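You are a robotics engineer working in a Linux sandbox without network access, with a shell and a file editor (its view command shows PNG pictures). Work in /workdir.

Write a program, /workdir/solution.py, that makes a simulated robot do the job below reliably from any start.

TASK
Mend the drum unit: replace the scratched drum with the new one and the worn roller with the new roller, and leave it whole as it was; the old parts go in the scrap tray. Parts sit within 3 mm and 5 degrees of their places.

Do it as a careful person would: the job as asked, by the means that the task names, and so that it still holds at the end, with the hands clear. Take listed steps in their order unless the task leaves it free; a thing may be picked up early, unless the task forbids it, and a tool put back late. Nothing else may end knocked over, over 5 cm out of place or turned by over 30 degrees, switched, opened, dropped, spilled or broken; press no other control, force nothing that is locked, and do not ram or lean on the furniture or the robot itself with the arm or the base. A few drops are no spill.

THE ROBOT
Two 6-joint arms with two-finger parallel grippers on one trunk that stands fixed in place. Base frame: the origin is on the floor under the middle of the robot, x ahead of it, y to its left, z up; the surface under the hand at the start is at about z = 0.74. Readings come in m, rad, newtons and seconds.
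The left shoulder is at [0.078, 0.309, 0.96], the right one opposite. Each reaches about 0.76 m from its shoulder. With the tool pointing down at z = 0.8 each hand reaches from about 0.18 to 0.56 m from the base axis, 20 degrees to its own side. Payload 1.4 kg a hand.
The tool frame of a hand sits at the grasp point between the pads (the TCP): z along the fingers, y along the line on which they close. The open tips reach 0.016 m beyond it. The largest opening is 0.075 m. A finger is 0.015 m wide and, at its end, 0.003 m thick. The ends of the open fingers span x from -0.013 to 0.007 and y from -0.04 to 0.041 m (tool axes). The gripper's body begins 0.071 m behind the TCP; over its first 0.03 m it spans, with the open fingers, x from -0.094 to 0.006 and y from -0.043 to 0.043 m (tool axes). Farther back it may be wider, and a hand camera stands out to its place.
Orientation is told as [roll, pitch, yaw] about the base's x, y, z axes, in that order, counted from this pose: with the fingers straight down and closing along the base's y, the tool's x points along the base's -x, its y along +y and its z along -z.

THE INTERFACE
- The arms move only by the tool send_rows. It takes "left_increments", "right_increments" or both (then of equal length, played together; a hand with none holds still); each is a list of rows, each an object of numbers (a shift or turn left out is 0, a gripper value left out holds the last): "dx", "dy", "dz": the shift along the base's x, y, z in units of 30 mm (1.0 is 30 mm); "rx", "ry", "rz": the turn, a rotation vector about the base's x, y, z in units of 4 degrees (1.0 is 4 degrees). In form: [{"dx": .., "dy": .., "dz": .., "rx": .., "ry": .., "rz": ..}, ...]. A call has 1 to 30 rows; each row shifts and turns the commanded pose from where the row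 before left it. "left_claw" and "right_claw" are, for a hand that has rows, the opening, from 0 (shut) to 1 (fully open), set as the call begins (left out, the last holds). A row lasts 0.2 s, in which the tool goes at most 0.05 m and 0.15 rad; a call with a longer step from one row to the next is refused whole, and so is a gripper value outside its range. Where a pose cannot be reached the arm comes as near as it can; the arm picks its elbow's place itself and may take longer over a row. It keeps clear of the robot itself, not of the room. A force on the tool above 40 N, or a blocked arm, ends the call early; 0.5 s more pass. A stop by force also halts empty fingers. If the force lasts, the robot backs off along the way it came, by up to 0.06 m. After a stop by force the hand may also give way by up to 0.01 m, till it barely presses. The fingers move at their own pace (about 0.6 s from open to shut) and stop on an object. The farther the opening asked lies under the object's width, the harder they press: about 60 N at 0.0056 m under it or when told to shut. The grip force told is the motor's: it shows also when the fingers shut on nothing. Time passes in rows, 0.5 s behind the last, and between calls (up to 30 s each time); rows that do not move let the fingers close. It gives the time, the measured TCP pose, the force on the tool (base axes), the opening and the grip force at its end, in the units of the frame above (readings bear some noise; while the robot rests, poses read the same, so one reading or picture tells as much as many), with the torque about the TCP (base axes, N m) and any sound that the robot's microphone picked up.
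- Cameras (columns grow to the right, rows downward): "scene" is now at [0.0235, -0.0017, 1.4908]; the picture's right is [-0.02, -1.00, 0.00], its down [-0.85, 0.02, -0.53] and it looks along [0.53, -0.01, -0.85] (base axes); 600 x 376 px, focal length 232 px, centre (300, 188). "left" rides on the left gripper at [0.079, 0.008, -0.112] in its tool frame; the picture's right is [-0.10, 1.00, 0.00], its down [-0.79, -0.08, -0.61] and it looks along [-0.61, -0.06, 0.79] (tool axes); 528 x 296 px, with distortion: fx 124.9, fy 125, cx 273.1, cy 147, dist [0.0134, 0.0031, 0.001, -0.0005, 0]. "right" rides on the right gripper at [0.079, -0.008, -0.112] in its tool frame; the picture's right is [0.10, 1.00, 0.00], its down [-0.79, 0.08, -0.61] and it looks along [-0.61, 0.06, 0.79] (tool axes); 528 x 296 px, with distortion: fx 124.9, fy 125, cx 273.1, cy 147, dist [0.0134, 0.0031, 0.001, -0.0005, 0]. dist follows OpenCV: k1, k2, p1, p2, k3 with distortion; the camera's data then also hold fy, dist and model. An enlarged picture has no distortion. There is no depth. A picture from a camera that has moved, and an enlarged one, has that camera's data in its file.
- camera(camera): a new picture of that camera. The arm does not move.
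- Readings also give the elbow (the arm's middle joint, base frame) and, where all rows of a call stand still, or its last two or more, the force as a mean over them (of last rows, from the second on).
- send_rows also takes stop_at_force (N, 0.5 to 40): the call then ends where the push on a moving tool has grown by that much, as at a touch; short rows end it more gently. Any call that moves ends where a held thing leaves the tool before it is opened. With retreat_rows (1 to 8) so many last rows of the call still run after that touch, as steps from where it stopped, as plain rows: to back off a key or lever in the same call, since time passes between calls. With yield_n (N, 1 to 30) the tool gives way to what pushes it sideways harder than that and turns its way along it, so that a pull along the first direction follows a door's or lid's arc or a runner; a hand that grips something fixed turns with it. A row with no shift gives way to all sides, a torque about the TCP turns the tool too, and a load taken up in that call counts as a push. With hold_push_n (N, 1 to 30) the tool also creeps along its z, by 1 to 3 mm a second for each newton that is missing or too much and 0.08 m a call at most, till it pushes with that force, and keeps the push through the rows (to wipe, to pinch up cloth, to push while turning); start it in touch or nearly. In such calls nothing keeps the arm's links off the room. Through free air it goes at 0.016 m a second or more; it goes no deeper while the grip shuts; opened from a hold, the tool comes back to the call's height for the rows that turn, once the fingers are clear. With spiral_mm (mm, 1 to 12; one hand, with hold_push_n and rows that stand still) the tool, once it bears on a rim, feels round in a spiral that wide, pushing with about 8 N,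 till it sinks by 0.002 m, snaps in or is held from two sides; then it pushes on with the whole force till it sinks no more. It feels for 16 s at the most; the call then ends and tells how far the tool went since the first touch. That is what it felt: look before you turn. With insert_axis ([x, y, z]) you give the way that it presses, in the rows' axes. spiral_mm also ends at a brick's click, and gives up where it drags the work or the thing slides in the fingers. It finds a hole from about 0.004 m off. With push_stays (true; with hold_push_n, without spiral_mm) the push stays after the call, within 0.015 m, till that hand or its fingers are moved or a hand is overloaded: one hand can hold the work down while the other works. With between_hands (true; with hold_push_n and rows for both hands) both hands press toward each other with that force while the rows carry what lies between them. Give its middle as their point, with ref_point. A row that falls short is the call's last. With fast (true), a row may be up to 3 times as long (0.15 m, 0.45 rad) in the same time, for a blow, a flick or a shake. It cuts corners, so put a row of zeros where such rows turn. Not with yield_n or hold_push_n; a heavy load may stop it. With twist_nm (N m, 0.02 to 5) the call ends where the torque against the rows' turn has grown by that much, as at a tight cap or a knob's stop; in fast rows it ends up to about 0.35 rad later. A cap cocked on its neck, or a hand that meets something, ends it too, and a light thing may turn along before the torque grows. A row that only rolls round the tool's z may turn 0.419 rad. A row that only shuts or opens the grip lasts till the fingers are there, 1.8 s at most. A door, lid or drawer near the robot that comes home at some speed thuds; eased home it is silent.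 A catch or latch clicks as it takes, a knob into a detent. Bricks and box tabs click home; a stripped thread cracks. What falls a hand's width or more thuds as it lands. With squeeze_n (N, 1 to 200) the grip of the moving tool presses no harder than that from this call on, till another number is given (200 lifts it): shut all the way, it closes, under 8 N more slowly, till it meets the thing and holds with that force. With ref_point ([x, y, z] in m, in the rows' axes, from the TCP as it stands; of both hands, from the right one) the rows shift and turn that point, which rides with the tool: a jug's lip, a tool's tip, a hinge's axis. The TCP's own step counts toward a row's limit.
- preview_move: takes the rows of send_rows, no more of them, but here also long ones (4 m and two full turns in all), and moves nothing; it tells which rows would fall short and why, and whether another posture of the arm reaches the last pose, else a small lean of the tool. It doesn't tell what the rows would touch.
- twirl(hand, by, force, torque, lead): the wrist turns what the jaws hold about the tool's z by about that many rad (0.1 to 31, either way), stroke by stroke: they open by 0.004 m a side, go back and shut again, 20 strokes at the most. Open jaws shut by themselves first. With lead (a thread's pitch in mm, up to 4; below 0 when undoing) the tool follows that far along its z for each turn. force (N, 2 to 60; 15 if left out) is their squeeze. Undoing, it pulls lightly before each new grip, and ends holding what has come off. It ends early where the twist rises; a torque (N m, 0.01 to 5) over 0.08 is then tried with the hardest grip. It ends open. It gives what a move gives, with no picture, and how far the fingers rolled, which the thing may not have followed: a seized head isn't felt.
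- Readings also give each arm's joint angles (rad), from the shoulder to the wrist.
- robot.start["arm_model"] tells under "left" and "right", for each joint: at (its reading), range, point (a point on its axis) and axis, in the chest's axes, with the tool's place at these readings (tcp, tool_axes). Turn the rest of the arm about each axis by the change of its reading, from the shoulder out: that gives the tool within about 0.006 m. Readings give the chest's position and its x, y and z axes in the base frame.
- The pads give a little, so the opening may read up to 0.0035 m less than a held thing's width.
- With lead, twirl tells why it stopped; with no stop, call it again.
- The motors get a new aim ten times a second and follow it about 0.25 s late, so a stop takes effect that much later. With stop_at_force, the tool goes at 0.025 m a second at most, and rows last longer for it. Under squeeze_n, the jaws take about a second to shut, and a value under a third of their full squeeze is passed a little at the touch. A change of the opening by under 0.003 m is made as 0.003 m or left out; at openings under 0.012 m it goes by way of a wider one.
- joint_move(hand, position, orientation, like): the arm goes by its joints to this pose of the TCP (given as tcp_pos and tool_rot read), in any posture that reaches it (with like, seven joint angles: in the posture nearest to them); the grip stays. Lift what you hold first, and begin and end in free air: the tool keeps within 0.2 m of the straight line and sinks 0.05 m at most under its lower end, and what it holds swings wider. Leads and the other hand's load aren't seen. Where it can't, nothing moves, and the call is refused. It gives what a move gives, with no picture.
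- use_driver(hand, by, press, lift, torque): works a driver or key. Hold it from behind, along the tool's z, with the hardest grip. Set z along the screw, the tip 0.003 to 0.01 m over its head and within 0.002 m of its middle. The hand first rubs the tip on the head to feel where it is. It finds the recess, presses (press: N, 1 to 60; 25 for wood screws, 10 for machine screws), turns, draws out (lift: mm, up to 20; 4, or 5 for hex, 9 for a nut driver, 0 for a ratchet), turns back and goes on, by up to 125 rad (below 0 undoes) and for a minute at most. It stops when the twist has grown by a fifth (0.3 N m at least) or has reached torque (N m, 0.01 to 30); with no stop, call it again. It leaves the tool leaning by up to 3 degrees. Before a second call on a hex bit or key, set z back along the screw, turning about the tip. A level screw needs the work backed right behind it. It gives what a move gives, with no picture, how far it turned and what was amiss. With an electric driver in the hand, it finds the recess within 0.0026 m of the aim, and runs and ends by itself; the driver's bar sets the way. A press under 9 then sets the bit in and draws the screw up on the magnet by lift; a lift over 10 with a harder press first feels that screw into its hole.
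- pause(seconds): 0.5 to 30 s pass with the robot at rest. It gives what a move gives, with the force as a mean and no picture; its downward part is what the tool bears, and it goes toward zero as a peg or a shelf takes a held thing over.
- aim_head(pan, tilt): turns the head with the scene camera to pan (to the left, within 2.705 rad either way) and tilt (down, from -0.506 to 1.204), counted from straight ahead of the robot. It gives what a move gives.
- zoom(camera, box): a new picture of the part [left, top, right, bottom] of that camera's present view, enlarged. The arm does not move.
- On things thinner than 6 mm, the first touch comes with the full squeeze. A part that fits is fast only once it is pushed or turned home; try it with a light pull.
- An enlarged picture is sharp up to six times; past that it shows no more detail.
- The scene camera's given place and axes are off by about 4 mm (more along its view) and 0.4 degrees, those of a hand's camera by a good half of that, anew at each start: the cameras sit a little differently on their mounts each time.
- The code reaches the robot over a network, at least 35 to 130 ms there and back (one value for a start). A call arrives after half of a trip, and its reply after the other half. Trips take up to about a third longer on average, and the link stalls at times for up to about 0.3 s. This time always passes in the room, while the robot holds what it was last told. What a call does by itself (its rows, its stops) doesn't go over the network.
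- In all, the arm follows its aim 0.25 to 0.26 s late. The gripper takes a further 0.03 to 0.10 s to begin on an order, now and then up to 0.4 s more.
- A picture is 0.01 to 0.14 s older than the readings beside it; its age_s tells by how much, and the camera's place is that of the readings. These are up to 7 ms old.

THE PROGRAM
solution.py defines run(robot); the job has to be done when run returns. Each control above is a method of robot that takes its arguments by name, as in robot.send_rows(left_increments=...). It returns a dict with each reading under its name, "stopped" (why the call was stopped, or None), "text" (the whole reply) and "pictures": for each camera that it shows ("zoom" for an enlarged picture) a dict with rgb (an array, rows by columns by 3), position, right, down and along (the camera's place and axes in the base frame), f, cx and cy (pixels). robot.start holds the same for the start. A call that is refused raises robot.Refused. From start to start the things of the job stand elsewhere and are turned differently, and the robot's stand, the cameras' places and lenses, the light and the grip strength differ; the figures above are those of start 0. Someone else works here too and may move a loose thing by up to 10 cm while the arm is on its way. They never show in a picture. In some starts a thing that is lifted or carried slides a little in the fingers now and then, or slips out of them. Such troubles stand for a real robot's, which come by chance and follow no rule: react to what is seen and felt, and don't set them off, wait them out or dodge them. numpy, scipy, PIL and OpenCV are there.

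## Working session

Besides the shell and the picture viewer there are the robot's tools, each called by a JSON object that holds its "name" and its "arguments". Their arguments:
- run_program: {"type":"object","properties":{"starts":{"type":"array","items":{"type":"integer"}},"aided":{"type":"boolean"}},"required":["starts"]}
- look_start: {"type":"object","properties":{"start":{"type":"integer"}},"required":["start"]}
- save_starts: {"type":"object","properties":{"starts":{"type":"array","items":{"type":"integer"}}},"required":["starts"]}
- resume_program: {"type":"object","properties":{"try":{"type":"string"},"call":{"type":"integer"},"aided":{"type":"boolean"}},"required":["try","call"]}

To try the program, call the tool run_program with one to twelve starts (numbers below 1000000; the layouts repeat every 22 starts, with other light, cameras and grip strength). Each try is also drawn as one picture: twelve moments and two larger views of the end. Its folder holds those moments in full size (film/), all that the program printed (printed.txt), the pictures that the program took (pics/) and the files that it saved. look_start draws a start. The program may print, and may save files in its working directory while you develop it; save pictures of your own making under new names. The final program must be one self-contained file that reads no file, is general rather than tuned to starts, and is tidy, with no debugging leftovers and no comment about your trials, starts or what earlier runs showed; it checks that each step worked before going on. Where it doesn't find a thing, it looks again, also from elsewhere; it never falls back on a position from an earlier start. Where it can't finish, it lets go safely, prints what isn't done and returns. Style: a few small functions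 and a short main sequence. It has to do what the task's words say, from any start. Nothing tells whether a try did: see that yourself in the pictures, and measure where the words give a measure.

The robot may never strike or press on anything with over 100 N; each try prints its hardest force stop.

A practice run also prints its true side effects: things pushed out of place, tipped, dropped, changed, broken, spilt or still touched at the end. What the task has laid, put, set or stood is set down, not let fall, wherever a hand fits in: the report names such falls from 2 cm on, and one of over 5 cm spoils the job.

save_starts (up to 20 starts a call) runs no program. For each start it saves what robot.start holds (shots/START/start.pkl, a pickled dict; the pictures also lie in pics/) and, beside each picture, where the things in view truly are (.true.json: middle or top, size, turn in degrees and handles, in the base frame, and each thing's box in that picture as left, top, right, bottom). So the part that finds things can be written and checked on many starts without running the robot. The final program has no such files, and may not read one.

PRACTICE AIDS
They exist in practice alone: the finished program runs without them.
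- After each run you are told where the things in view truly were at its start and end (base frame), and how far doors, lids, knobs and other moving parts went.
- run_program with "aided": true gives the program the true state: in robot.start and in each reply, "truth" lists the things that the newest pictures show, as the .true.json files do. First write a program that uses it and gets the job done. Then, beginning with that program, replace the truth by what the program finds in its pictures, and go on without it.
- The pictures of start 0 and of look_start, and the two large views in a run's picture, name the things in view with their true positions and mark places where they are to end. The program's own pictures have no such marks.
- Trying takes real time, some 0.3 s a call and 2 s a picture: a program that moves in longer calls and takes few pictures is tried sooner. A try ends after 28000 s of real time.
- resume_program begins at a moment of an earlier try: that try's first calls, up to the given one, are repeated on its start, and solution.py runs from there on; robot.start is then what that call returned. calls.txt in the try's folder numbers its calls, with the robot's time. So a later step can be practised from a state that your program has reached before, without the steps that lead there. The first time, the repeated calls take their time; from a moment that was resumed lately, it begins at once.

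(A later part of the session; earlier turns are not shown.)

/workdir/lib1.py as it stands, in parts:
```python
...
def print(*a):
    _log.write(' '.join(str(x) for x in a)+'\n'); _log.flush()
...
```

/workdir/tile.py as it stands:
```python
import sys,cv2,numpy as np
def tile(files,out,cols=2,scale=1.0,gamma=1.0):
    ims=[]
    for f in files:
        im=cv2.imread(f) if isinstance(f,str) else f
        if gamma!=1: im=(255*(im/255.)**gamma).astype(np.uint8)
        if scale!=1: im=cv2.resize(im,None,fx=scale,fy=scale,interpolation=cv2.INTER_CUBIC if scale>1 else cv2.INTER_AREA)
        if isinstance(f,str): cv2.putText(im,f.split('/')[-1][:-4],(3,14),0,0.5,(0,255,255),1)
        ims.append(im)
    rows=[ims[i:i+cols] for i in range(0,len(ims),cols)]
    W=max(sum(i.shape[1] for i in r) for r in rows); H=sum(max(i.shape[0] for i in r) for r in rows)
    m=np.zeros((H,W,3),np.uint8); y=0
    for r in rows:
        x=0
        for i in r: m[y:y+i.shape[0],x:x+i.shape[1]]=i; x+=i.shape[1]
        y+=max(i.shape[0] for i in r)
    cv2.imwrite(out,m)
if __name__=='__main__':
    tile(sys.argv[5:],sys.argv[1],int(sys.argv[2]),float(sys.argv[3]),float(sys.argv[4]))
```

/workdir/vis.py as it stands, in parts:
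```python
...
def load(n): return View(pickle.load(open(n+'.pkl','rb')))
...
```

```bash
cd /workdir && cat e.py; ls runs runs/*; ls v; python3 -c "
import pickle
p=pickle.load(open('ba1.pkl','rb'))[0]
print({k:round(float(v),1) for k,v in p.items()})
s=pickle.load(open('shots/0/start.pkl','rb'))
print(s.keys())
import json
print(json.dumps(s['arm_model']))
print(s['text'])
"; cat shots/0/pics/*scene*.true.json | head -c 6000
```

```text
def run(robot):
    b=Bot(robot); a=b.right; l=b.left; N=['housing','drum']
    U=flat(0.432,-0.090,np.radians(-89.3))
    l.travel(flat(0.45,0.06,np.radians(-90),0.86)@grip_frame(-1,20),gap=50)
    C=pose(R=Rot.from_euler('xyz',[2.1,-15.1,86.6],degrees=True).as_matrix()@R0)
    a.travel(mm(350,-260,800)@C); a.by([0,0,-0.05],stop_at_force=5,step=5); around(b,'right','p0',a.T[:3,3]-[0,0,0.01],100)
    a.grip(45); around(b,'right','p1',a.T[:3,3]-[0,0,0.01],100); a.by([0,0,0.06]); around(b,'scene','p2',a.T[:3,3]-[0,0,0.075],50); b.tr('clip')
    G=grip_frame(-1,15,(-128,-19.7,78))
    l.travel(mm(z=30)@U@G); V=see(b,l,U,N,'c0')
    H=mm(-20,-19.7,56)@rot('z',90)@rot('x',20)@pose(R=R0)@mm(z=-16)
    a.travel(mm(z=60)@U@H,gap=0); R=see(b,a,U,N,'c1')
    a.to(mm(z=8)@R@H); R=see(b,a,R,N,'c2',reaches=FINE)
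    a.to(mm(z=-6)@R@H,step=5,still=2); a.by([0,0,-0.01],still=2)
    l.to(mm(z=15)@V@G); V=see(b,l,V,N,reaches=FINE)
    l.to(mm(z=0)@V@G); V=see(b,l,V,N,'c3',reaches=FINE)
    l.grip(0)
    for k in range(5):
        l.by([0,0,0.004],step=2,still=2); b.pic('scene',f't{k}',[268,165,368,227]); b.tr('housing'); print('   r',a.T[:3,3]*1000,b.last['right_wrist_force'])
    l.by([0,0,0.02]); a.by([0,0,0.05]); around(b,'right','c4',l.T[:3,3]-[0,0,0.015],90)
    l.travel(mm(-90,0,-10)@l.T);l.by([0,0,-0.04]); l.by([0,0,-0.07],stop_at_force=5,step=5); l.grip(45); l.by([0,0,0.08]); b.pic('scene','q0',[230,170,400,276]); b.tr('clip','housing')
    l.travel(flat(0.33,0.25,np.radians(-60),0.9)@grip_frame(-1,20))
    G=grip_frame(1,10,(15,-19.7,50))
    a.travel(mm(z=45)@R@G,gap=34); R=see(b,a,R,N,'d0')
    a.to(mm(z=25)@R@G); R=see(b,a,R,N,reaches=FINE)
    a.to(mm(z=0)@R@G,step=10); R=see(b,a,R,N,'d1',reaches=FINE)
    a.grip(0); R=see(b,a,R,N,'d2',reaches=FINE)
    for k in range(3):
        a.by([0,0,0.008],step=2,still=2); b.pic('scene',f'u{k}',[268,165,368,227]); b.tr('housing','scratched')
    a.by([0,0,0.03]); b.pic('right','d3',[130,0,420,163])
    a.travel(flat(0.53,-0.313,0,0.85)@grip_frame(-1,10)); a.by([0,0,-0.05]); a.by([0,0,-0.05],stop_at_force=5,step=5); a.grip(35); a.by([0,0,0.09])
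    around(b,'scene','n0',U[:3,3]+[0,0,0.03],100); b.tr('housing','scratched')
    around(b,'scene','n0l',ap(U,[-0.1,0,0.03]),50); around(b,'scene','n0r',ap(U,[0.1,0,0.03]),50)
    for k,(at,yaw,lean) in enumerate([((20,0,130),90,0),((110,50,100),90,0),((60,-20,90),180,0),((100,-20,90),180,10),((20,-20,90),180,10),((90,-20,80),140,10)]):
        a.travel(U@mm(*at)@rot('z',yaw)@rot('y',-lean)@pose(R=R0),gap=75); b.pic('right',f'm{k}',[130,0,420,163]); around(b,'right',f'm{k}a',ap(U,[0.128,-0.02,0.05]),88);  around(b,'right',f'm{k}b',ap(U,[0.075,0.02,0.04]),88)
runs:
003_start0
004_start0
005_start0
006_start0
007_start0
008_start0
009_start0
010_start0

runs/003_start0:
calls.txt
film
film.png
pics
printed.txt
rest.png
sheet.png
sheet1.png
sheet2.png
sheet3.png
sheet4.png
solution.py
tray.png
unit.png

runs/004_start0:
a0.pkl
a0.png
a1.pkl
a1.png
b0.pkl
b0.png
b1.pkl
b1.png
b2.pkl
b2.png
c0.pkl
c0.png
c1.pkl
c1.png
c2.pkl
c2.png
calls.txt
d0.pkl
d0.png
d1.pkl
d1.png
d2.pkl
d2.png
e0.pkl
e0.png
e1.pkl
e1.png
film
film.png
pics
printed.txt
solution.py

runs/005_start0:
a0.pkl
a0.png
a1.pkl
a1.png
a2.pkl
a2.png
a3.pkl
a3.png
b0.pkl
b0.png
b1.pkl
b1.png
b2.pkl
b2.png
c0.pkl
c0.png
c1.pkl
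c1.png
c2.pkl
c2.png
calls.txt
d0.pkl
d0.png
d1.pkl
d1.png
d2.pkl
d2.png
e0.pkl
e0.png
e1.pkl
e1.png
f0.pkl
f0.png
f1.pkl
f1.png
film
film.png
pics
printed.txt
s0.pkl
s0.png
s1.pkl
s1.png
s2.pkl
s2.png
solution.py

runs/006_start0:
calls.txt
film
film.png
front.pkl
front.png
front0.pkl
front0.png
left0.pkl
left0.png
left100.pkl
left100.png
left16.pkl
left16.png
left33.pkl
left33.png
left66.pkl
left66.png
leftfull.pkl
leftfull.png
leftt0.pkl
leftt0.png
leftt100.pkl
leftt100.png
leftt16.pkl
leftt16.png
leftt33.pkl
leftt33.png
leftt66.pkl
leftt66.png
pics
printed.txt
right0.pkl
right0.png
right100.pkl
right100.png
right16.pkl
right16.png
right33.pkl
right33.png
right66.pkl
right66.png
rightfull.pkl
rightfull.png
rightt0.pkl
rightt0.png
rightt100.pkl
rightt100.png
rightt16.pkl
rightt16.png
rightt33.pkl
rightt33.png
rightt66.pkl
rightt66.png
side.pkl
side.png
side0.pkl
side0.png
side2.pkl
side2.png
side20.pkl
side20.png
solution.py

runs/007_start0:
calls.txt
film
film.png
g0.pkl
g0.png
g0_fit.png
g1.pkl
g1.png
g1_fit.png
g2.pkl
g2.png
g2_fit.png
pics
printed.txt
s0.pkl
s0.png
s1.pkl
s1.png
s2.pkl
s2.png
s3.pkl
s3.png
s4.pkl
s4.png
s5.pkl
s5.png
s6.pkl
s6.png
s7.pkl
s7.png
solution.py

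runs/008_start0:
both.pkl
both.png
calls.txt
film
film.png
g0.pkl
g0.png
g0_fit.png
g1.pkl
g1.png
g1_fit.png
g2.pkl
g2.png
g2_fit.png
h0.pkl
h0.png
h0_fit.png
h1.pkl
h1.png
h1_fit.png
h2.pkl
h2.png
h2_fit.png
h3.pkl
h3.png
h3_fit.png
pics
printed.txt
s0.pkl
s0.png
s1.pkl
s1.png
s2.pkl
s2.png
s3.pkl
s3.png
s4.pkl
s4.png
s5.pkl
s5.png
s6.pkl
s6.png
s7.pkl
s7.png
s8.pkl
s8.png
s9.pkl
s9.png
solution.py

runs/009_start0:
c0.pkl
c0.png
c0_fit.png
c1.pkl
c1.png
c1_fit.png
c2.pkl
c2.png
c2_fit.png
c3.pkl
c3.png
c3_fit.png
c4.pkl
c4.png
c5.pkl
c5.png
calls.txt
film
film.png
gp.pkl
gp.png
gu0.pkl
gu0.png
gu1.pkl
gu1.png
gu2.pkl
gu2.png
n0.pkl
n0.png
n1.pkl
n1.png
n2.pkl
n2.png
pics
printed.txt
s0.pkl
s0.png
s1.pkl
s1.png
s2.pkl
s2.png
s3.pkl
s3.png
solution.py
t0.pkl
t0.png
t1.pkl
t1.png
t2.pkl
t2.png
t3.pkl
t3.png
t4.pkl
t4.png
t5.pkl
t5.png

runs/010_start0:
c0.pkl
c0.png
c0_fit.png
c1.pkl
c1.png
c1_fit.png
c2.pkl
c2.png
c2_fit.png
c3.pkl
c3.png
c3_fit.png
c4.pkl
c4.png
calls.txt
d0.pkl
d0.png
d0_fit.png
d1.pkl
d1.png
d1_fit.png
d2.pkl
d2.png
d2_fit.png
d3.pkl
d3.png
film
film.png
log.txt
m0.pkl
m0.png
m0a.pkl
m0a.png
m0b.pkl
m0b.png
m1.pkl
m1.png
m1a.pkl
m1a.png
m1b.pkl
m1b.png
m2.pkl
m2.png
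m2a.pkl
m2a.png
m2b.pkl
m2b.png
m3.pkl
m3.png
m3a.pkl
m3a.png
m3b.pkl
m3b.png
m4.pkl
m4.png
m4a.pkl
m4a.png
m4b.pkl
m4b.png
m5.pkl
m5.png
m5a.pkl
m5a.png
m5b.pkl
m5b.png
n0.pkl
n0.png
n0l.pkl
n0l.png
n0r.pkl
n0r.png
p0.pkl
p0.png
p1.pkl
p1.png
p2.pkl
p2.png
pics
printed.txt
q0.pkl
q0.png
solution.py
t0.pkl
t0.png
t1.pkl
t1.png
t2.pkl
t2.png
t3.pkl
t3.png
t4.pkl
t4.png
u0.pkl
u0.png
u1.pkl
u1.png
u2.pkl
u2.png
a.png
b.png
m0.png
m1.png
{'bu': 138.7, 'bv0': -38.3, 'bv1': 39.0, 'bw': 8.3, 'pu0': 119.4, 'pu1': 139.0, 'pv': 13.8, 'pw': 60.0, 'wu': 135.0, 'cheek': 60.6, 'slot': 4.5, 'ch': 3.0, 'ax': -19.0, 'hu': 125.0, 'hv0': 9.3, 'hv1': 39.0, 'hw': 34.5, 'su': 75.0, 'sx': 13.0, 'sv0': 18.0, 'sv1': 31.0, 'sw': 43.0, 'mu': 30.1, 'mv0': 18.2, 'mv1': 34.4, 'blu': 104.8, 'blv': 7.7, 'blw0': 27.7, 'blw1': 30.8, 'gu': 108.0, 'gv0': -35.7, 'gv1': 26.9, 'gw': 62.4, 'gs': 35.1, 'gb': 45.7, 'gbv': 19.3, 'ku': 27.9, 'kv0': 4.0, 'kv1': 19.8, 'kw': 74.5, 'lu': 45.1, 'lv0': -28.8, 'lv1': -8.7, 'tx': 8.0, 'tv0': 22.0, 'tv1': 25.0, 'tw': 36.0, 'cu': 128.0, 'cx': 7.2, 'cv': 12.2, 'cw0': 59.6, 'cw': 74.7, 'stx': 4.0, 'stv': 3.8, 'stw': 49.0, 'dw': 44.0, 'dr': 12.0, 'du': 110.2, 'fu': 118.0, 'fr': 11.9, 'dp': 3.4, 'ru': 113.9, 'rr': 6.0, 'rp': 2.2, 'rw': 26.0, 'pe': 133.5}
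dict_keys(['stopped', 'text', 'clock', 'left_tcp_pos', 'left_tool_rot', 'left_wrist_force', 'left_torque', 'left_finger_gap', 'left_finger_force', 'left_joint angles', 'left_elbow', 'right_tcp_pos', 'right_tool_rot', 'right_wrist_force', 'right_torque', 'right_finger_gap', 'right_finger_force', 'right_joint angles', 'right_elbow', 'chest position', 'chest axes', 'head pan, tilt', 'pictures', 'arm_model'])
{"left": {"at": [-0.47665, 0.08465, 0.0, 1.80223, 1.24878, 1.57882, -0.47264], "range": [[-2.58309, 3.01942], [-1.53589, 2.05949], [0.0, 0.0], [0.03491, 3.05433], [-1.53589, 1.53589], [0.03491, 3.10669], [-2.05949, 2.05949]], "point": [[0.06, 0.3, -0.0409], [0.0778, 0.3092, 0.0], [0.0778, 0.3092, 0.0], [0.0976, 0.3194, 0.2631], [0.3211, 0.4348, 0.2439], [0.3566, 0.4531, 0.1701], [0.3215, 0.4354, 0.1346]], "axis": [[0.0, 0.0, -1.0], [-0.4588, 0.8885, 0.0], [0.0, 0.0, 0.0], [-0.4588, 0.8885, 0.0], [-0.4588, 0.8885, 0.0], [0.8885, 0.4588, 0.0058], [-0.0014, -0.0098, 1.0]], "slides": [false, false, false, false, false, false, false], "tcp": [0.2777, 0.4365, 0.0035], "tool_axes": [[-1.0, -0.0041, -0.0015], [-0.0041, 0.9999, 0.0098], [0.0014, 0.0098, -1.0]]}, "right": {"at": [0.24173, 0.1782, 0.0, 1.57568, 1.38754, 1.56748, 0.23911], "range": [[-2.58309, 3.01942], [-1.53589, 2.05949], [0.0, 0.0], [0.03491, 3.05433], [-1.53589, 1.53589], [0.03491, 3.10669], [-2.05949, 2.05949]], "point": [[0.06, -0.3, -0.0409], [0.0794, -0.2952, 0.0], [0.0794, -0.2952, 0.0], [0.1248, -0.284, 0.2598], [0.3693, -0.2237, 0.2742], [0.4077, -0.2143, 0.2002], [0.3693, -0.2236, 0.1649]], "axis": [[0.0, 0.0, 1.0], [-0.2393, 0.9709, 0.0], [0.0, 0.0, 0.0], [-0.2393, 0.9709, 0.0], [-0.2393, 0.9709, 0.0], [-0.9709, -0.2393, -0.0003], [-0.0006, 0.0034, -1.0]], "slides": [false, false, false, false, false,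 false, false], "tcp": [0.3253, -0.2233, 0.034], "tool_axes": [[-1.0, -0.0026, 0.0005], [-0.0026, 1.0, 0.0034], [-0.0006, 0.0034, -1.0]]}}
clock: 0.0
left_tcp_pos: [0.2778, 0.4363, 0.9634]
left_tool_rot: [0.01, -0.001, 0.003]
left_wrist_force: [0.0, 0.4, 1.4]
left_torque: [-0.02, 0.01, -0.02]
left_finger_gap: 0.075
left_finger_force: 0.1
left_joint angles: [-0.476, 0.086, 0.0, 1.803, 1.25, 1.58, -0.473]
left_elbow: [0.0981, 0.319, 1.2229]
right_tcp_pos: [0.3254, -0.2233, 0.9941]
right_tool_rot: [0.004, 0.0, 0.004]
right_wrist_force: [-0.1, 0.8, 0.4]
right_torque: [0.0, 0.02, -0.02]
right_finger_gap: 0.075
right_finger_force: 0.1
right_joint angles: [0.241, 0.178, 0.0, 1.576, 1.388, 1.567, 0.239]
right_elbow: [0.1251, -0.284, 1.22]
chest position: [0.0002, -0.0002, 0.9601]
chest axes: [[1.0, 0.0, 0.0], [0.0, 1.0, 0.0], [0.0, 0.0, 1.0]]
head pan, tilt: [-0.024, 1.014]
{"time_s": 0.0, "things": [{"name": "drum housing", "centre": [0.441, -0.073, 0.77], "size": [0.278, 0.078, 0.06], "yaw": -88.0, "tilt": 0, "foot_top_z": [0.74, 0.8], "box": [277, 185, 359, 211]}, {"name": "new roller", "centre": [0.486, 0.13, 0.758], "size": [0.267, 0.012, 0.012], "yaw": 15.0, "tilt": 0, "foot_top_z": [0.752, 0.764], "box": [253, 161, 269, 220]}, {"name": "new drum", "centre": [0.474, 0.173, 0.764], "size": [0.267, 0.024, 0.024], "yaw": 15.0, "tilt": 0, "foot_top_z": [0.752, 0.776], "box": [240, 162, 258, 223]}, {"name": "drum guard", "centre": [0.436, -0.073, 0.796], "size": [0.216, 0.063, 0.041], "yaw": -88.0, "tilt": 0, "foot_top_z": [0.775, 0.817], "box": [285, 183, 350, 205]}, {"name": "bearing clip", "centre": [0.418, 0.055, 0.802], "size": [0.014, 0.024, 0.025], "yaw": -88.0, "tilt": 0, "foot_top_z": [0.789, 0.814], "box": [277, 193, 282, 201]}, {"name": "bearing clip", "centre": [0.425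, -0.201, 0.802], "size": [0.014, 0.024, 0.025], "yaw": -88.0, "tilt": 0, "foot_top_z": [0.789, 0.814], "box": [352, 189, 358, 197]}, {"name": "scratched drum", "centre": [0.422, -0.073, 0.784], "size": [0.267, 0.024, 0.024], "yaw": -88.0, "tilt": 0, "foot_top_z": [0.772, 0.796], "box": [282, 193, 352, 203]}, {"name": "scrap", "top": [0.555, -0.313, 0.744], "size": [0.104, 0.294], "yaw": -90.0}, {"name": "memory card", "centre": [0.435, 0.312, 0.761], "size": [0.133, 0.004, 0.031], "yaw": -90.0, "tilt": 0, "foot_top_z": [0.746, 0.777], "box": [188, 198, 227, 202]}, {"name": "memory card", "centre": [0.47, 0.312, 0.761], "size": [0.133, 0.004, 0.031], "yaw": -90.0, "tilt": 0, "foot_top_z": [0.746, 0.777], "box": [190, 189, 229, 194]}, {"name": "push pin", "centre": [0.512, 0.369, 0.766], "size": [0.013, 0.013, 0.042], "yaw": 90.0, "tilt": 0, "foot_top_z": [0.745, 0.787]}, {"name": "push pin", "centre": [0.512, 0.331, 0.766], "size": [0.013, 0.013, 0.042], "yaw": 90.0, "tilt": 0, "foot_top_z": [0.745, 0.787]}, {"name": "push pin", "centre": [0.512, 0.293, 0.766], "size": [0.013, 0.013, 0.042], "yaw": 90.0, "tilt": 0, "foot_top_z": [0.745, 0.787]}, {"name": "main board", "centre": [0.52, 0.54, 0.759], "size": [0.244, 0.206, 0.038], "yaw": -90.0, "tilt": 0, "foot_top_z": [0.74, 0.778], "box": [110, 158, 192, 209]}, {"name": "scrap tray", "centre": [0.555, -0.313, 0.756], "size": [0.11, 0.3, 0.032], "yaw": -90.0, "tilt": 0, "foot_top_z": [0.74, 0.772], "box": [356, 140, 401, 207]}, {"name": "push pin", "centre": [0.512, 0.255, 0.766], "size": [0.013, 0.013, 0.042], "yaw": 90.0, "tilt": 0, "foot_top_z": [0.745, 0.787]}]}
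```

View /workdir/start0/pics/000_scene.png

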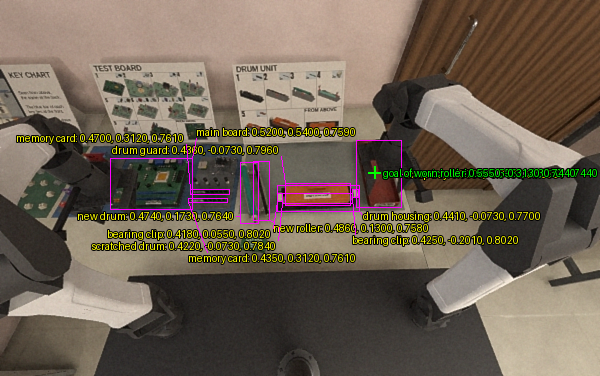

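```bash
cd /workdir && python3 - <<'E'
import json,glob,pickle
import numpy as np
for s in range(22):
    T={}
    for f in glob.glob(f'shots/{s}/pics/*.true.json'):
        for t in json.load(open(f))['things']:
            if 'centre' in t: T.setdefault(t['name'],t)
    st=pickle.load(open(f'shots/{s}/start.pkl','rb'))
    g=lambda n:(tuple(T[n]['centre'][:2])+(T[n]['yaw'],)) if n in T else None
    print(s,'U',g('drum housing'),'D',g('new drum'),T.get('new drum',{}).get('centre',[0,0,0])[2],'R',g('new roller'),'T',g('scrap tray'), 'L',np.round(st['left_tcp_pos'],2),np.round(st['right_tcp_pos'],2))
names=set()
for f in glob.glob('shots/*/pics/*.true.json'):
    for t in json.load(open(f))['things']: names.add(t['name'])
print(names)
E
python3 tile.py v/a.png 3 1 0.6 runs/010_start0/m0.png runs/010_start0/m0a.png runs/010_start0/m0b.png runs/010_start0/m2.png runs/010_start0/m2a.png runs/010_start0/m2b.png runs/010_start0/m3.png runs/010_start0/m3a.png runs/010_start0/m4.png runs/010_start0/d2.png runs/010_start0/d3.png runs/010_start0/n0.png
```

```text
0 U (0.441, -0.073, -88.0) D (0.474, 0.173, 15.0) 0.764 R (0.486, 0.13, 15.0) T (0.555, -0.313, -90.0) L [0.28 0.44 0.96] [ 0.33 -0.22  0.99]
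1 U (0.428, 0.124, -69.0) D (0.53, 0.386, -8.0) 0.764 R (0.524, 0.341, -8.0) T (0.555, -0.113, -90.0) L [0.32 0.23 0.97] [ 0.27 -0.01  0.97]
2 U (0.412, 0.02, -72.0) D (0.471, 0.287, -177.0) 0.752 R (0.548, 0.215, 8.0) T (0.555, -0.213, -90.0) L [0.35 0.19 0.97] [ 0.32 -0.1   0.97]
3 U (0.435, -0.067, -98.0) D (0.523, 0.186, 1.0) 0.764 R (0.523, 0.141, 1.0) T (0.555, -0.313, -90.0) L [0.31 0.12 0.97] [ 0.33 -0.22  1.  ]
4 U (0.494, 0.05, -52.0) D (0.601, 0.317, -16.0) 0.764 R (0.589, 0.274, -16.0) T None L [0.35 0.19 0.97] [ 0.26 -0.09  1.03]
5 U (0.5, -0.085, -67.0) D (0.543, 0.17, -1.0) 0.764 R (0.542, 0.125, -1.0) T (0.555, -0.313, -90.0) L [0.31 0.11 0.97] [ 0.33 -0.22  0.97]
6 U (0.381, 0.008, -125.0) D (0.551, 0.281, -177.0) 0.752 R (0.528, 0.195, -3.0) T (0.555, -0.213, -90.0) L [0.29 0.16 1.01] [ 0.31 -0.13  0.97]
7 U (0.458, -0.035, -81.0) D (0.572, 0.209, 2.0) 0.764 R (0.573, 0.165, 2.0) T (0.555, -0.263, -90.0) L [0.3  0.15 0.97] [ 0.34 -0.19  0.97]
8 U (0.494, -0.075, -60.0) D (0.606, 0.178, -6.0) 0.764 R (0.601, 0.134, -6.0) T None L [0.28 0.44 0.96] [ 0.29 -0.17  0.99]
9 U (0.403, -0.024, -78.0) D (0.542, 0.234, 1.0) 0.764 R (0.544, 0.189, 1.0) T (0.555, -0.263, -90.0) L [0.26 0.46 1.  ] [ 0.31 -0.12  0.97]
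10 U (0.472, 0.045, -40.0) D (0.55, 0.286, -5.0) 0.764 R (0.546, 0.241, -5.0) T (0.536, -0.173, 79.0) L [0.3  0.15 1.01] [ 0.27 -0.06  0.97]
11 U (0.397, 0.139, -141.0) D (0.499, 0.342, 5.0) 0.764 R (0.503, 0.297, 5.0) T (0.555, -0.113, -90.0) L [0.35 0.27 0.97] [ 0.27 -0.05  0.97]
12 U (0.455, -0.011, -27.0) D (0.527, 0.266, -19.0) 0.764 R (0.513, 0.223, -19.0) T (0.555, -0.213, -90.0) L [0.26 0.1  1.02] [ 0.3  -0.15  0.97]
13 U (0.415, 0.021, -117.0) D (0.546, 0.017, -88.0) 0.752 R (0.48, 0.238, 4.0) T (0.555, -0.213, -90.0) L [0.35 0.18 0.97] [ 0.31 -0.11  0.99]
14 U (0.459, -0.077, -118.0) D (0.519, 0.175, 167.0) 0.757 R (0.55, 0.105, 0.0) T None L [0.32 0.1  0.97] [ 0.28 -0.18  1.03]
15 U (0.497, 0.032, -75.0) D (0.581, 0.297, 3.0) 0.764 R (0.584, 0.252, 3.0) T (0.655, -0.213, -90.0) L [0.24 0.48 0.97] [ 0.32 -0.11  0.99]
16 U (0.507, 0.077, -72.0) D (0.606, 0.32, -15.0) 0.764 R (0.594, 0.276, -15.0) T None L [0.23 0.5  0.97] [ 0.27 -0.05  0.97]
17 U (0.386, -0.01, -140.0) D (0.524, 0.206, 12.0) 0.764 R (0.533, 0.162, 12.0) T (0.555, -0.263, -90.0) L [0.3  0.14 1.01] [ 0.3  -0.14  0.97]
18 U (0.398, 0.004, -55.0) D (0.492, 0.227, -1.0) 0.764 R (0.49, 0.182, -1.0) T (0.555, -0.213, -90.0) L [0.3  0.14 1.  ] [ 0.32 -0.1   0.97]
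19 U (0.412, 0.025, -131.0) D (0.503, 0.265, 4.0) 0.764 R (0.506, 0.22, 4.0) T None L [0.34 0.21 0.97] [ 0.27 -0.06  0.97]
20 U (0.457, 0.068, -82.0) D (0.577, 0.332, 1.0) 0.764 R (0.577, 0.287, 1.0) T (0.555, -0.163, -90.0) L [0.23 0.49 1.01] [ 0.27 -0.03  0.97]
21 U (0.488, 0.016, -63.0) D (0.521, 0.277, -4.0) 0.764 R (0.518, 0.232, -4.0) T (0.555, -0.213, -90.0) L [0.29 0.16 1.01] [ 0.26 -0.08  1.01]
{'memory carton', 'scrap tray', 'scrap', 'cooler holder', 'new roller', 'new drum', 'roller rest', 'main board', 'push pin', 'drum housing', 'memory card', 'bearing clip', 'drum guard', 'scratched drum'}
```

View /workdir/v/a.png

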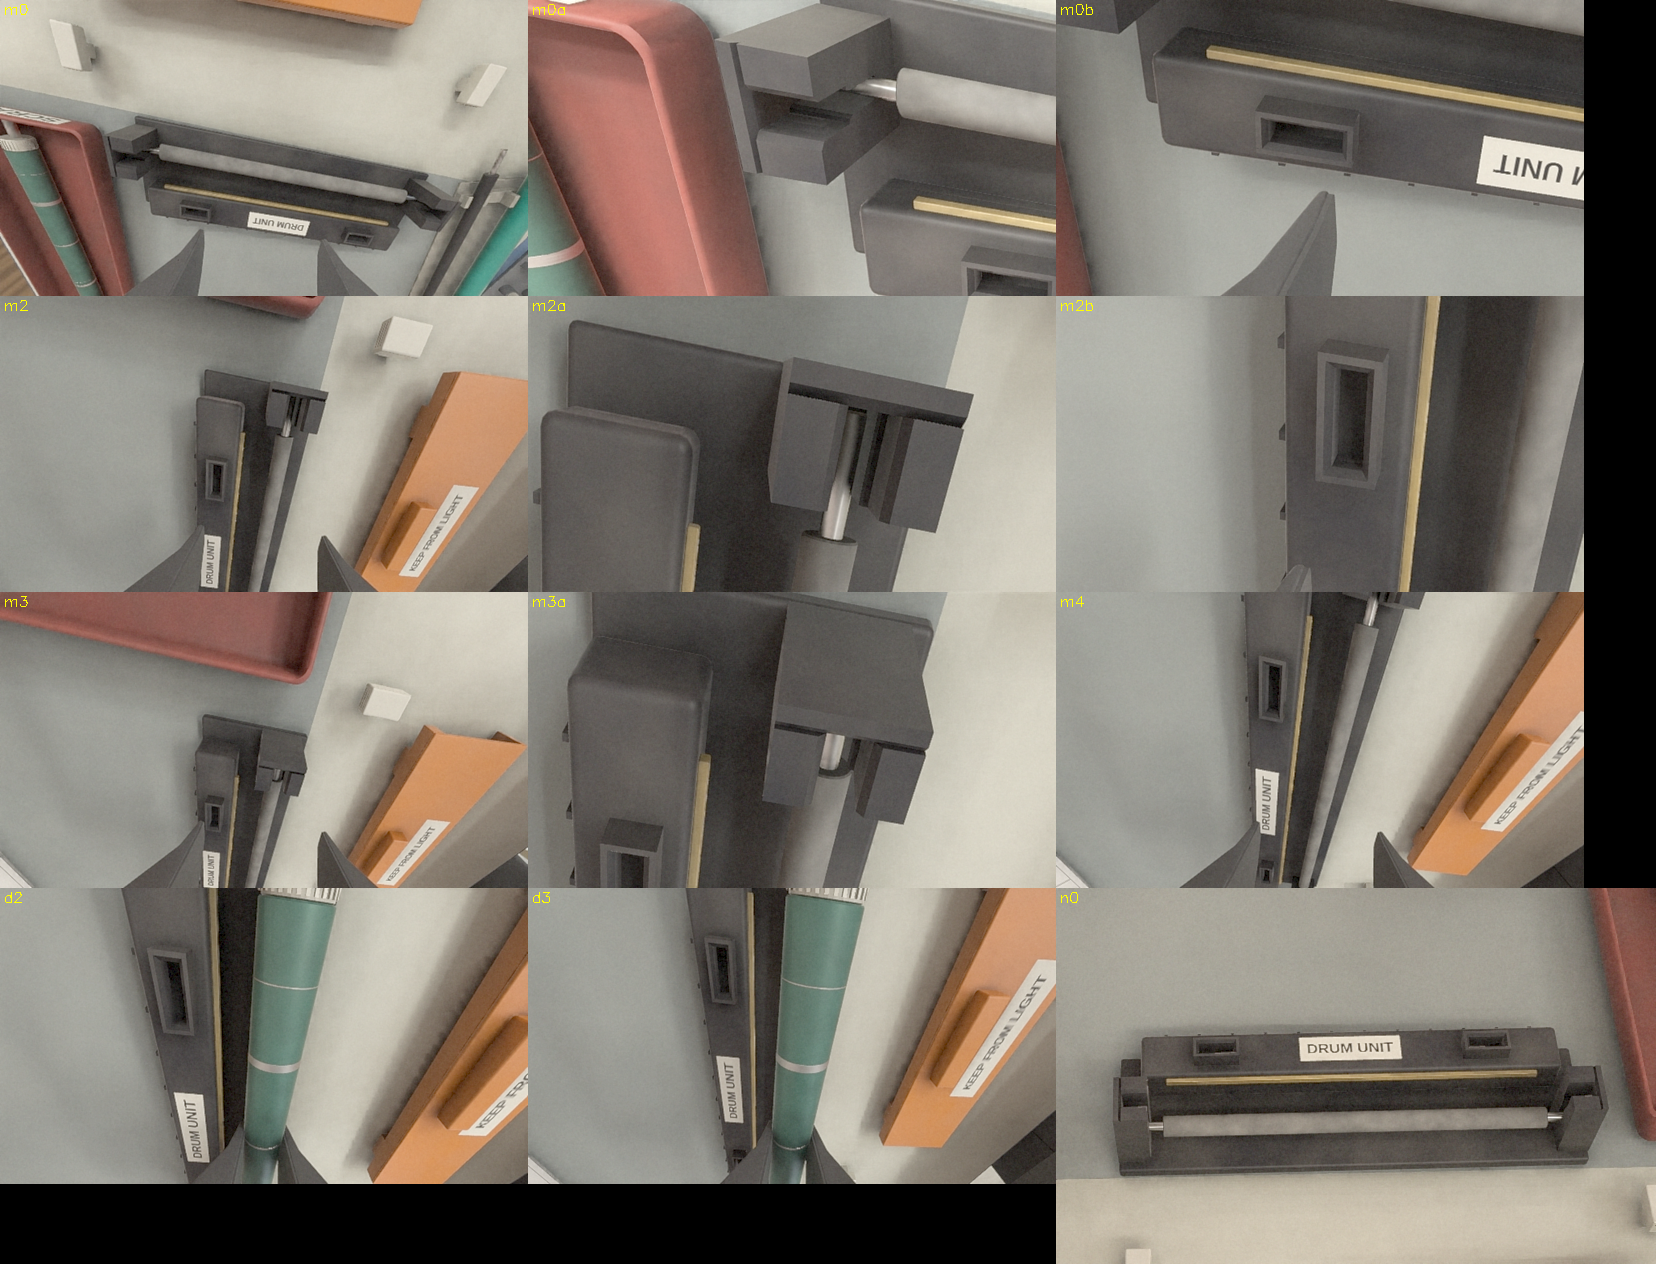

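```bash
cd /workdir && python3 tile.py v/a.png 3 1 0.6 runs/006_start0/front.png runs/006_start0/side.png runs/006_start0/side2.png runs/006_start0/front0.png runs/006_start0/side0.png runs/006_start0/side20.png runs/006_start0/left100.png runs/006_start0/leftt33.png runs/006_start0/left0.png; sed -n '/def run/,$p' runs/006_start0/solution.py
```

```text
def run(robot):
    b=Bot(robot)
    for h,y in(('right',-0.1),('left',0.3)):
        b.move(h,[0.25,y,0.80],rpy(0,0,0)); b.move(h)
        for g in(1,0.667,0.333,0.16,0):
            b.move(h,claw=g,still=2); b.pic(h,f'{h}{int(g*100)}',[163,100,383,224]); b.pic(h,f'{h}t{int(g*100)}',[223,110,323,166])
        b.pic(h,h+'full',[0,0,528,296])
        if h=='right':
            b.move(h,[0.28,-0.02,0.86],rpy(0,-10,0),claw=0.2)
            b.move(h,[0.40,-0.02,1.0],rpy(0,-50,0)); b.move(h)
            def z(n):
                p=b.pic('scene',n+'0'); X=b.pose(h)[0]-p['position']; u=p['cx']+p['f']*(X@p['right'])/(X@p['along']); v=p['cy']+p['f']*(X@p['down'])/(X@p['along'])
                b.pic('scene',n,[u-50,v-30,u+50,v+33])
            z('front')
            b.move(h,[0.30,0.08,0.95],rpy(80,0,0)); b.move(h); z('side')
            b.move(h,[0.30,0.08,0.95],rpy(0,-80,90)); b.move(h); z('side2')
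            b.move(h,[0.30,-0.25,0.95],rpy(0,0,0))
```

View /workdir/v/a.png

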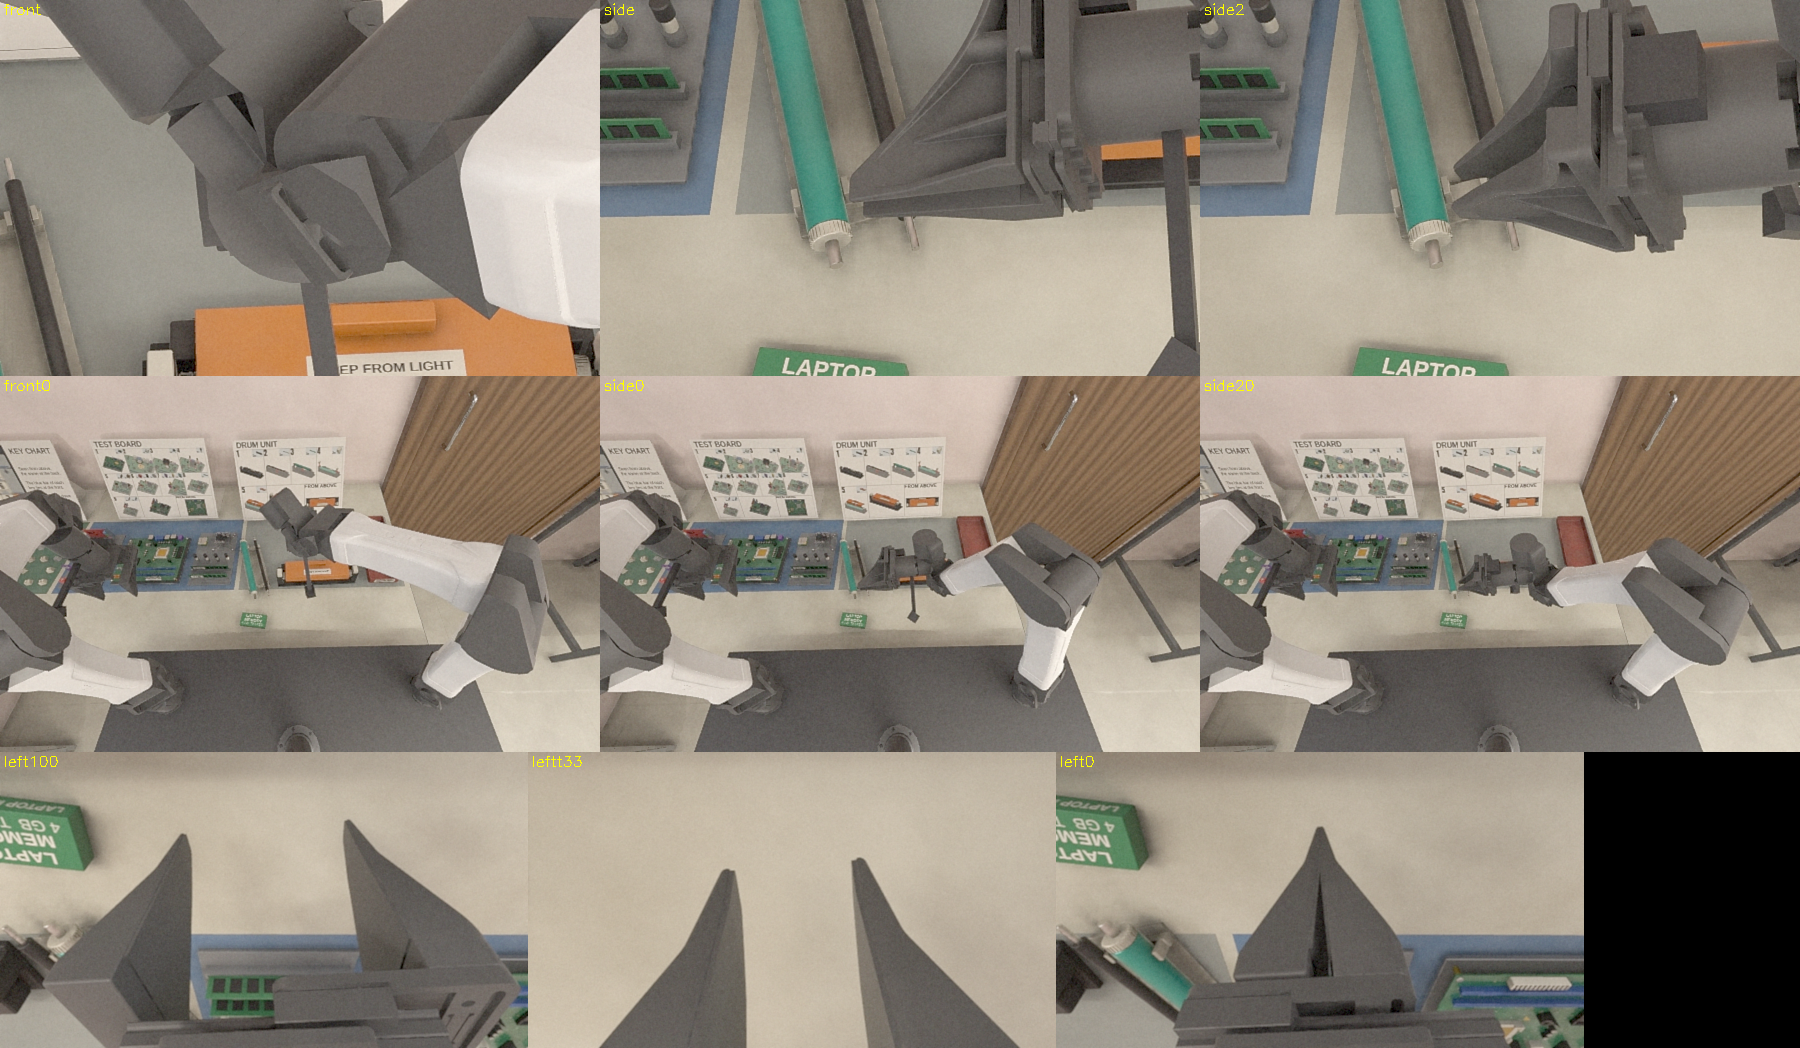

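```bash
cd /workdir && python3 - <<'E'
import json,glob,pickle
import numpy as np
D={}
for s in range(26):
    T=[]
    for f in glob.glob(f'shots/{s}/pics/*.true.json'):
        T+=[t for t in json.load(open(f))['things'] if 'centre' in t]
    H=[t for t in T if t['name']=='drum housing']
    if not H: continue
    H=H[0]; a=np.radians(H['yaw']); R=np.array([[np.cos(a),np.sin(a)],[-np.sin(a),np.cos(a)]])
    seen=set()
    for t in T:
        k=(t['name'],tuple(t['centre']))
        if k in seen: continue
        seen.add(k)
        d=R@(np.array(t['centre'][:2])-H['centre'][:2])*1000
        if t['name'] in('bearing clip','scratched drum','drum guard'):
            D.setdefault(t['name'],[]).append([abs(d[0]),d[1],t['centre'][2]*1000-740,*t['size'],*t['foot_top_z']])
        elif t['name'] in('cooler holder','roller rest','memory carton'): D.setdefault(t['name'],[]).append([*t['centre'],*t['size'],*t['foot_top_z']])
for k,v in D.items(): print(k,len(v),np.mean(v,0).round(4),np.std(v,0).round(3))
E
cat runs/010_start0/log.txt | tail -30; cat ba.py ba2.py
```

```text
drum guard 26 [ 3.0260e-01 -4.5814e+00  5.6000e+01  2.1600e-01  6.3000e-02  4.1000e-02
  7.7500e-01  8.1700e-01] [0.222 0.372 0.    0.    0.    0.    0.    0.   ]
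bearing clip 52 [ 1.280085e+02 -1.911410e+01  6.200000e+01  1.400000e-02  2.400000e-02
  2.500000e-02  7.890000e-01  8.140000e-01] [0.457 0.82  0.    0.    0.    0.    0.    0.   ]
scratched drum 26 [ 4.23700e-01 -1.89161e+01  4.40000e+01  2.67000e-01  2.40000e-02
  2.40000e-02  7.72000e-01  7.96000e-01] [0.3   0.376 0.    0.    0.    0.    0.    0.   ]
memory carton 24 [0.2875 0.2317 0.748  0.082  0.042  0.016  0.74   0.756 ] [0.03  0.062 0.    0.    0.    0.    0.    0.   ]
roller rest 19 [0.5299 0.2382 0.752  0.2    0.076  0.025  0.74   0.765 ] [0.027 0.065 0.    0.    0.    0.    0.    0.   ]
cooler holder 5 [0.55  0.392 0.749 0.152 0.24  0.018 0.74  0.757] [0.024 0.068 0.    0.    0.    0.    0.    0.   ]
#41  l t 135.3 p [326.9  45.3 852.6] rpy [ -0.6 -18.6 -95.3] F [-0.1, 0.5, -1.9] g 44.8 0.1 
   truth [('drum housing', [0.432, -0.087, 0.77], -90.0, 0), ('bearing clip', [0.323, 0.039, 0.752], -90.0, 0), ('bearing clip', [0.355, -0.257, 0.752], -89.0, 0)]
#43  l t 138.0 p [329.3 250.2 900.7] rpy [  0.3 -19.9 -60. ] F [-2.8, 0.2, -1.5] g 44.8 0.1 
#44  r t 143.6 p [ 407.2 -100.8  836.6] rpy [ 0.8 -9.  86. ] F [-1.8, -0.3, -0.3] g 33.9 0.0 
  see [-1.4  2.1 -1.   1.5  1.1  0.5] [376. 400.] hand in unit [ 16.03 -21.39  95.07]
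#46  r t 144.6 p [ 408.6 -101.2  818.6] rpy [ 1.4 -9.4 87.1] F [2.5, 2.3, -0.8] g 33.9 0.2 
  see [ 0.9 -2.1 -0.6 -0.2  0.3 -0.3] [323. 349.] hand in unit [ 14.65 -20.82  77.58]
#48  r t 145.8 p [ 408.6 -100.8  791.7] rpy [  2.4 -10.1  86.2] F [-0.3, 0.5, 1.0] g 33.9 0.0 
  see [ 1.2  0.  -2.6 -0.3 -1.6 -0.1] [254. 278.] hand in unit [ 14.52 -19.65  53.78]
#50  r t 147.0 p [ 409.1 -100.9  791.5] rpy [  2.3 -10.   86.3] F [-1.05, -0.01, 1.55] g 22.7 60.3 
  see [-1.9  0.   0.2 -0.   0.6 -0.2] [235. 266.] hand in unit [ 14.61 -17.81  53.16]
#52  r t 148.9 p [ 407.9 -100.5  795.9] rpy [  2.3 -10.   86.3] F [0.52, 0.16, -2.07] g 22.7 59.8 
   truth [('drum housing', [0.43, -0.087, 0.77], -90.0, 0), ('scratched drum', [0.411, -0.086, 0.788], -90.0, 6)]
#54  r t 150.8 p [ 408.2 -100.5  804.3] rpy [  2.4 -10.   86.3] F [0.4, 0.23, -2.81] g 22.7 60.1 
   truth [('drum housing', [0.43, -0.087, 0.77], -90.0, 0), ('scratched drum', [0.41, -0.086, 0.797], -90.0, 6)]
#56  r t 152.6 p [ 409.1 -100.2  811.7] rpy [ 2.5 -9.9 86.2] F [-0.6, -0.22, -2.04] g 22.7 59.9 
   truth [('drum housing', [0.43, -0.087, 0.77], -90.0, 0), ('scratched drum', [0.411, -0.086, 0.804], -90.0, 6)]
#58  r t 153.5 p [ 406.4 -100.8  840.8] rpy [ 2.5 -9.9 86.3] F [0.3, -0.4, -3.2] g 22.7 60.4 
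#60  r t 157.3 p [ 530.4 -311.1  852.7] rpy [  0.1 -10.   -0.1] F [3.9, -0.7, 0.4] g 22.7 59.9 
#61  r t 158.3 p [ 532.  -311.3  804. ] rpy [  0.1 -10.1  -0.1] F [-1.3, 0.0, 1.5] g 22.7 60.1 
#62  r t 160.9 p [ 531.  -311.1  764.3] rpy [ 0.1 -9.9 -0.1] F [3.7, -0.4, -1.0] g 22.7 60.3 ['stopped in row 10 (right hand): the force on the tool changed by as mu']
#63  r t 161.7 p [ 533.  -311.1  765.3] rpy [  0.1 -10.   -0.1] F [-4.13, 0.01, 0.42] g 34.7 0.1 
#64  r t 162.9 p [ 533.4 -310.9  853. ] rpy [ 0.1 -9.8 -0.1] F [0.3, 0.0, -0.8] g 34.7 0.0 
   truth [('drum housing', [0.43, -0.087, 0.77], -90.0, 0), ('scratched drum', [0.543, -0.317, 0.756], -177.0, 18)]
#68  r t 165.3 p [ 429.3 -109.   870.6] rpy [-0.1 -0.5  0.9] F [5.3, 2.3, 0.0] g 74.8 0.1 
#72  r t 166.9 p [ 483.1 -204.   840.6] rpy [-0.3  0.   0.7] F [-8.3, -2.3, 0.1] g 74.8 0.0 
#76  r t 172.1 p [ 414.2 -147.6  830. ] rpy [ 0.3  0.4 90.4] F [2.1, 1.7, 0.1] g 74.8 0.1 
#80  r t 173.7 p [ 413.2 -190.   831. ] rpy [-0.2 -9.7 90.6] F [3.1, 1.1, -0.8] g 74.8 0.1 
#84  r t 175.2 p [ 412.2 -109.2  830.7] rpy [  0.  -10.4  91.3] F [-4.5, -2.5, 0.4] g 74.8 0.0 
#88  r t 177.9 p [ 412.5 -180.8  819.8] rpy [  0.1 -10.   50.6] F [3.1, 1.4, -0.6] g 74.8 0.1 
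from model import *
from tile import tile
def adjust(groups,p,free,U,reaches=(30,20,12,8,5,4,3,3),first_free=2,X=None,psig=3.0,Us=None):
    """groups: list of (views, names) sharing a camera pose"""
    p=dict(p); p0=dict(p); X=X or [np.zeros(6) for g in groups]
    for it,reach in enumerate(reaches):
        fr=free if it>=first_free else []
        n=6*len(groups)+len(fr); H=np.zeros((n,n)); b=np.zeros(n); stats=[]
        for gi,(views,names) in enumerate(groups):
            S=solids(p,names); base=[a for nm in names for a,c in spec(p)[nm]]
            dS=[[ (a-b0)/1000 for a,b0 in zip([a for nm in names for a,c in spec({**p,k:p[k]+1})[nm]],base)] for k in fr]
            Tm=lambda x:inv(views[0].T@twist(x))@Us[gi]
            T=Tm(X[gi]); rs=[]
            for v in views:
                if reach>10 and v is not views[0]: continue
                o=outline(v,[(s,T) for s in S]+own_hand(v))
                if o is None or not len(o['k']): continue
                off,st=search(v,o,reach*(0.5 if v.p['cam']=='scene' and reach>6 else 1))
                lerp=lambda A:np.array([A[k][i]*(1-t)+A[k][j]*t for k,i,j,t in zip(o['k'],o['i'],o['j'],o['t'])])
                P=lerp([s.pts for s in S]); f=lambda T,P:(v.pix(ap(T,P))*o['n']).sum(1)
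                f0=f(T,P); J=np.zeros((len(P),n))
                for a in range(6): J[:,6*gi+a]=(f(Tm(X[gi]+np.eye(6)[a]*1e-5),P)-f0)/1e-5
                for a in range(len(fr)): J[:,6*len(groups)+a]=f(T,P+lerp(dS[a]))-f0
                w=(st>3)/(1+(off/(0.3*reach))**2)**2/max(0.3*reach,1)**2
                H+=J.T@(J*w[:,None]); b+=J.T@(w*off); rs.append(np.median(np.abs(off[st>3])))
            stats.append(np.round(rs,2))
            W=np.diag(1/np.array([.01]*3+[.03]*3)**2); sl=slice(6*gi,6*gi+6); H[sl,sl]+=W; b[sl]-=W@X[gi]
        for a,k in enumerate(fr): i=6*len(groups)+a; H[i,i]+=1/psig**2; b[i]-=(p[k]-p0[k])/psig**2
        d=np.linalg.solve(H,b); C=np.sqrt(np.diag(inv(H)))
        X=[x+d[6*i:6*i+6] for i,x in enumerate(X)]
        for a,k in enumerate(fr): p[k]+=d[6*len(groups)+a]
    print(stats); print({k:(round(float(p[k]),1),round(float(C[6*len(groups)+a]),1)) for a,k in enumerate(fr)})
    return p,X
def report(groups,X,U):
    for (views,_),x in zip(groups,X):
        v=views[0]; h=v.p['cam']; Tt=v.T@twist(x)
        if h=='scene': print('scene',(Tt-v.T)[:3,3]*1000,np.degrees(untwist(Tt@inv(v.T))[3:])); continue
        a=Tt@inv(mount(h)); r=toolT(v.p['state'],h)
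        print(h,'tcp',r[:3,3].round(3).tolist(),'dp',(a-r)[:3,3]*1000,'drot',np.degrees(untwist(a@inv(r))[3:]))
if __name__=='__main__':
    U=flat(0.441,-0.073,np.radians(-88.3)); N=['housing','guard','clips','drum']
    G=[([load('runs/005_start0/'+n) for n in g.split()],N) for g in['s0 s1 s2','a1 a2 a3','b1 b2','c1 c2','d1 d2','e1','f1']]
    G+=[([load('runs/004_start0/'+n) for n in g.split()],N) for g in['a1','b1','c1','d1']]
    p=dict(P0,hu=120,hv1=33,hw=42,bv1=36)
    p,X=adjust(G,p,[k for k in P0 if k not in('gu','cu','dr','gv0','dw','pw')],U,reaches=(35,25,18,12,8,8,5,5,4,3,3,3),first_free=3)
    report(G,X,U); pickle.dump((p,X),open('ba1.pkl','wb'))
    S=solids(p,N); ims=[]
    for (views,_),x in list(zip(G,X))[:6]:
        v=views[min(1,len(views)-1)]; ims.append(draw(v,[(s,inv(v.T@twist(x))@U) for s in S]+own_hand(v),1.5))
    tile(ims,'v/a.png',2)
from ba import *
U0=flat(0.441,-0.073,np.radians(-88.3)); N=['housing','guard','clips','drum','worn']
G=[([load('runs/005_start0/'+n) for n in g.split()],N) for g in['s0 s1 s2','a1 a2 a3','b1 b2','c1 c2','d1 d2','f1']]
G+=[([load('runs/004_start0/'+n) for n in g.split()],N) for g in['b1','c1','d1']]+[([load('runs/008_start0/h1')],N)]
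Us=[U0]*len(G)
G+=[([load('runs/009_start0/'+n)],N[:1]+N[2:]) for n in('n1','n2')]; Us+=[flat(0.435,-0.082,np.radians(-89))]*2
G+=[([load('runs/010_start0/'+n) for n in g.split()],['housing','worn']) for g in ['n0 n0l n0r']+[f'm{k} m{k}a m{k}b' for k in range(6)]]; Us+=[flat(0.430,-0.087,np.radians(-90))]*7
fixed='gu cu dr ax dw pw slot ch su sx sv0 sv1 sw tx tv0 tv1 tw stx stv stw pe rw wu'.split()
p,X=adjust(G,P0,[k for k in P0 if k not in fixed],None,reaches=(35,25,18,12,8,8,5,5,4,3,3),first_free=3,Us=Us)
pickle.dump((p,X),open('ba1.pkl','wb'))
pickle.dump((G,Us,X),open('ba2.pkl','wb'))
```

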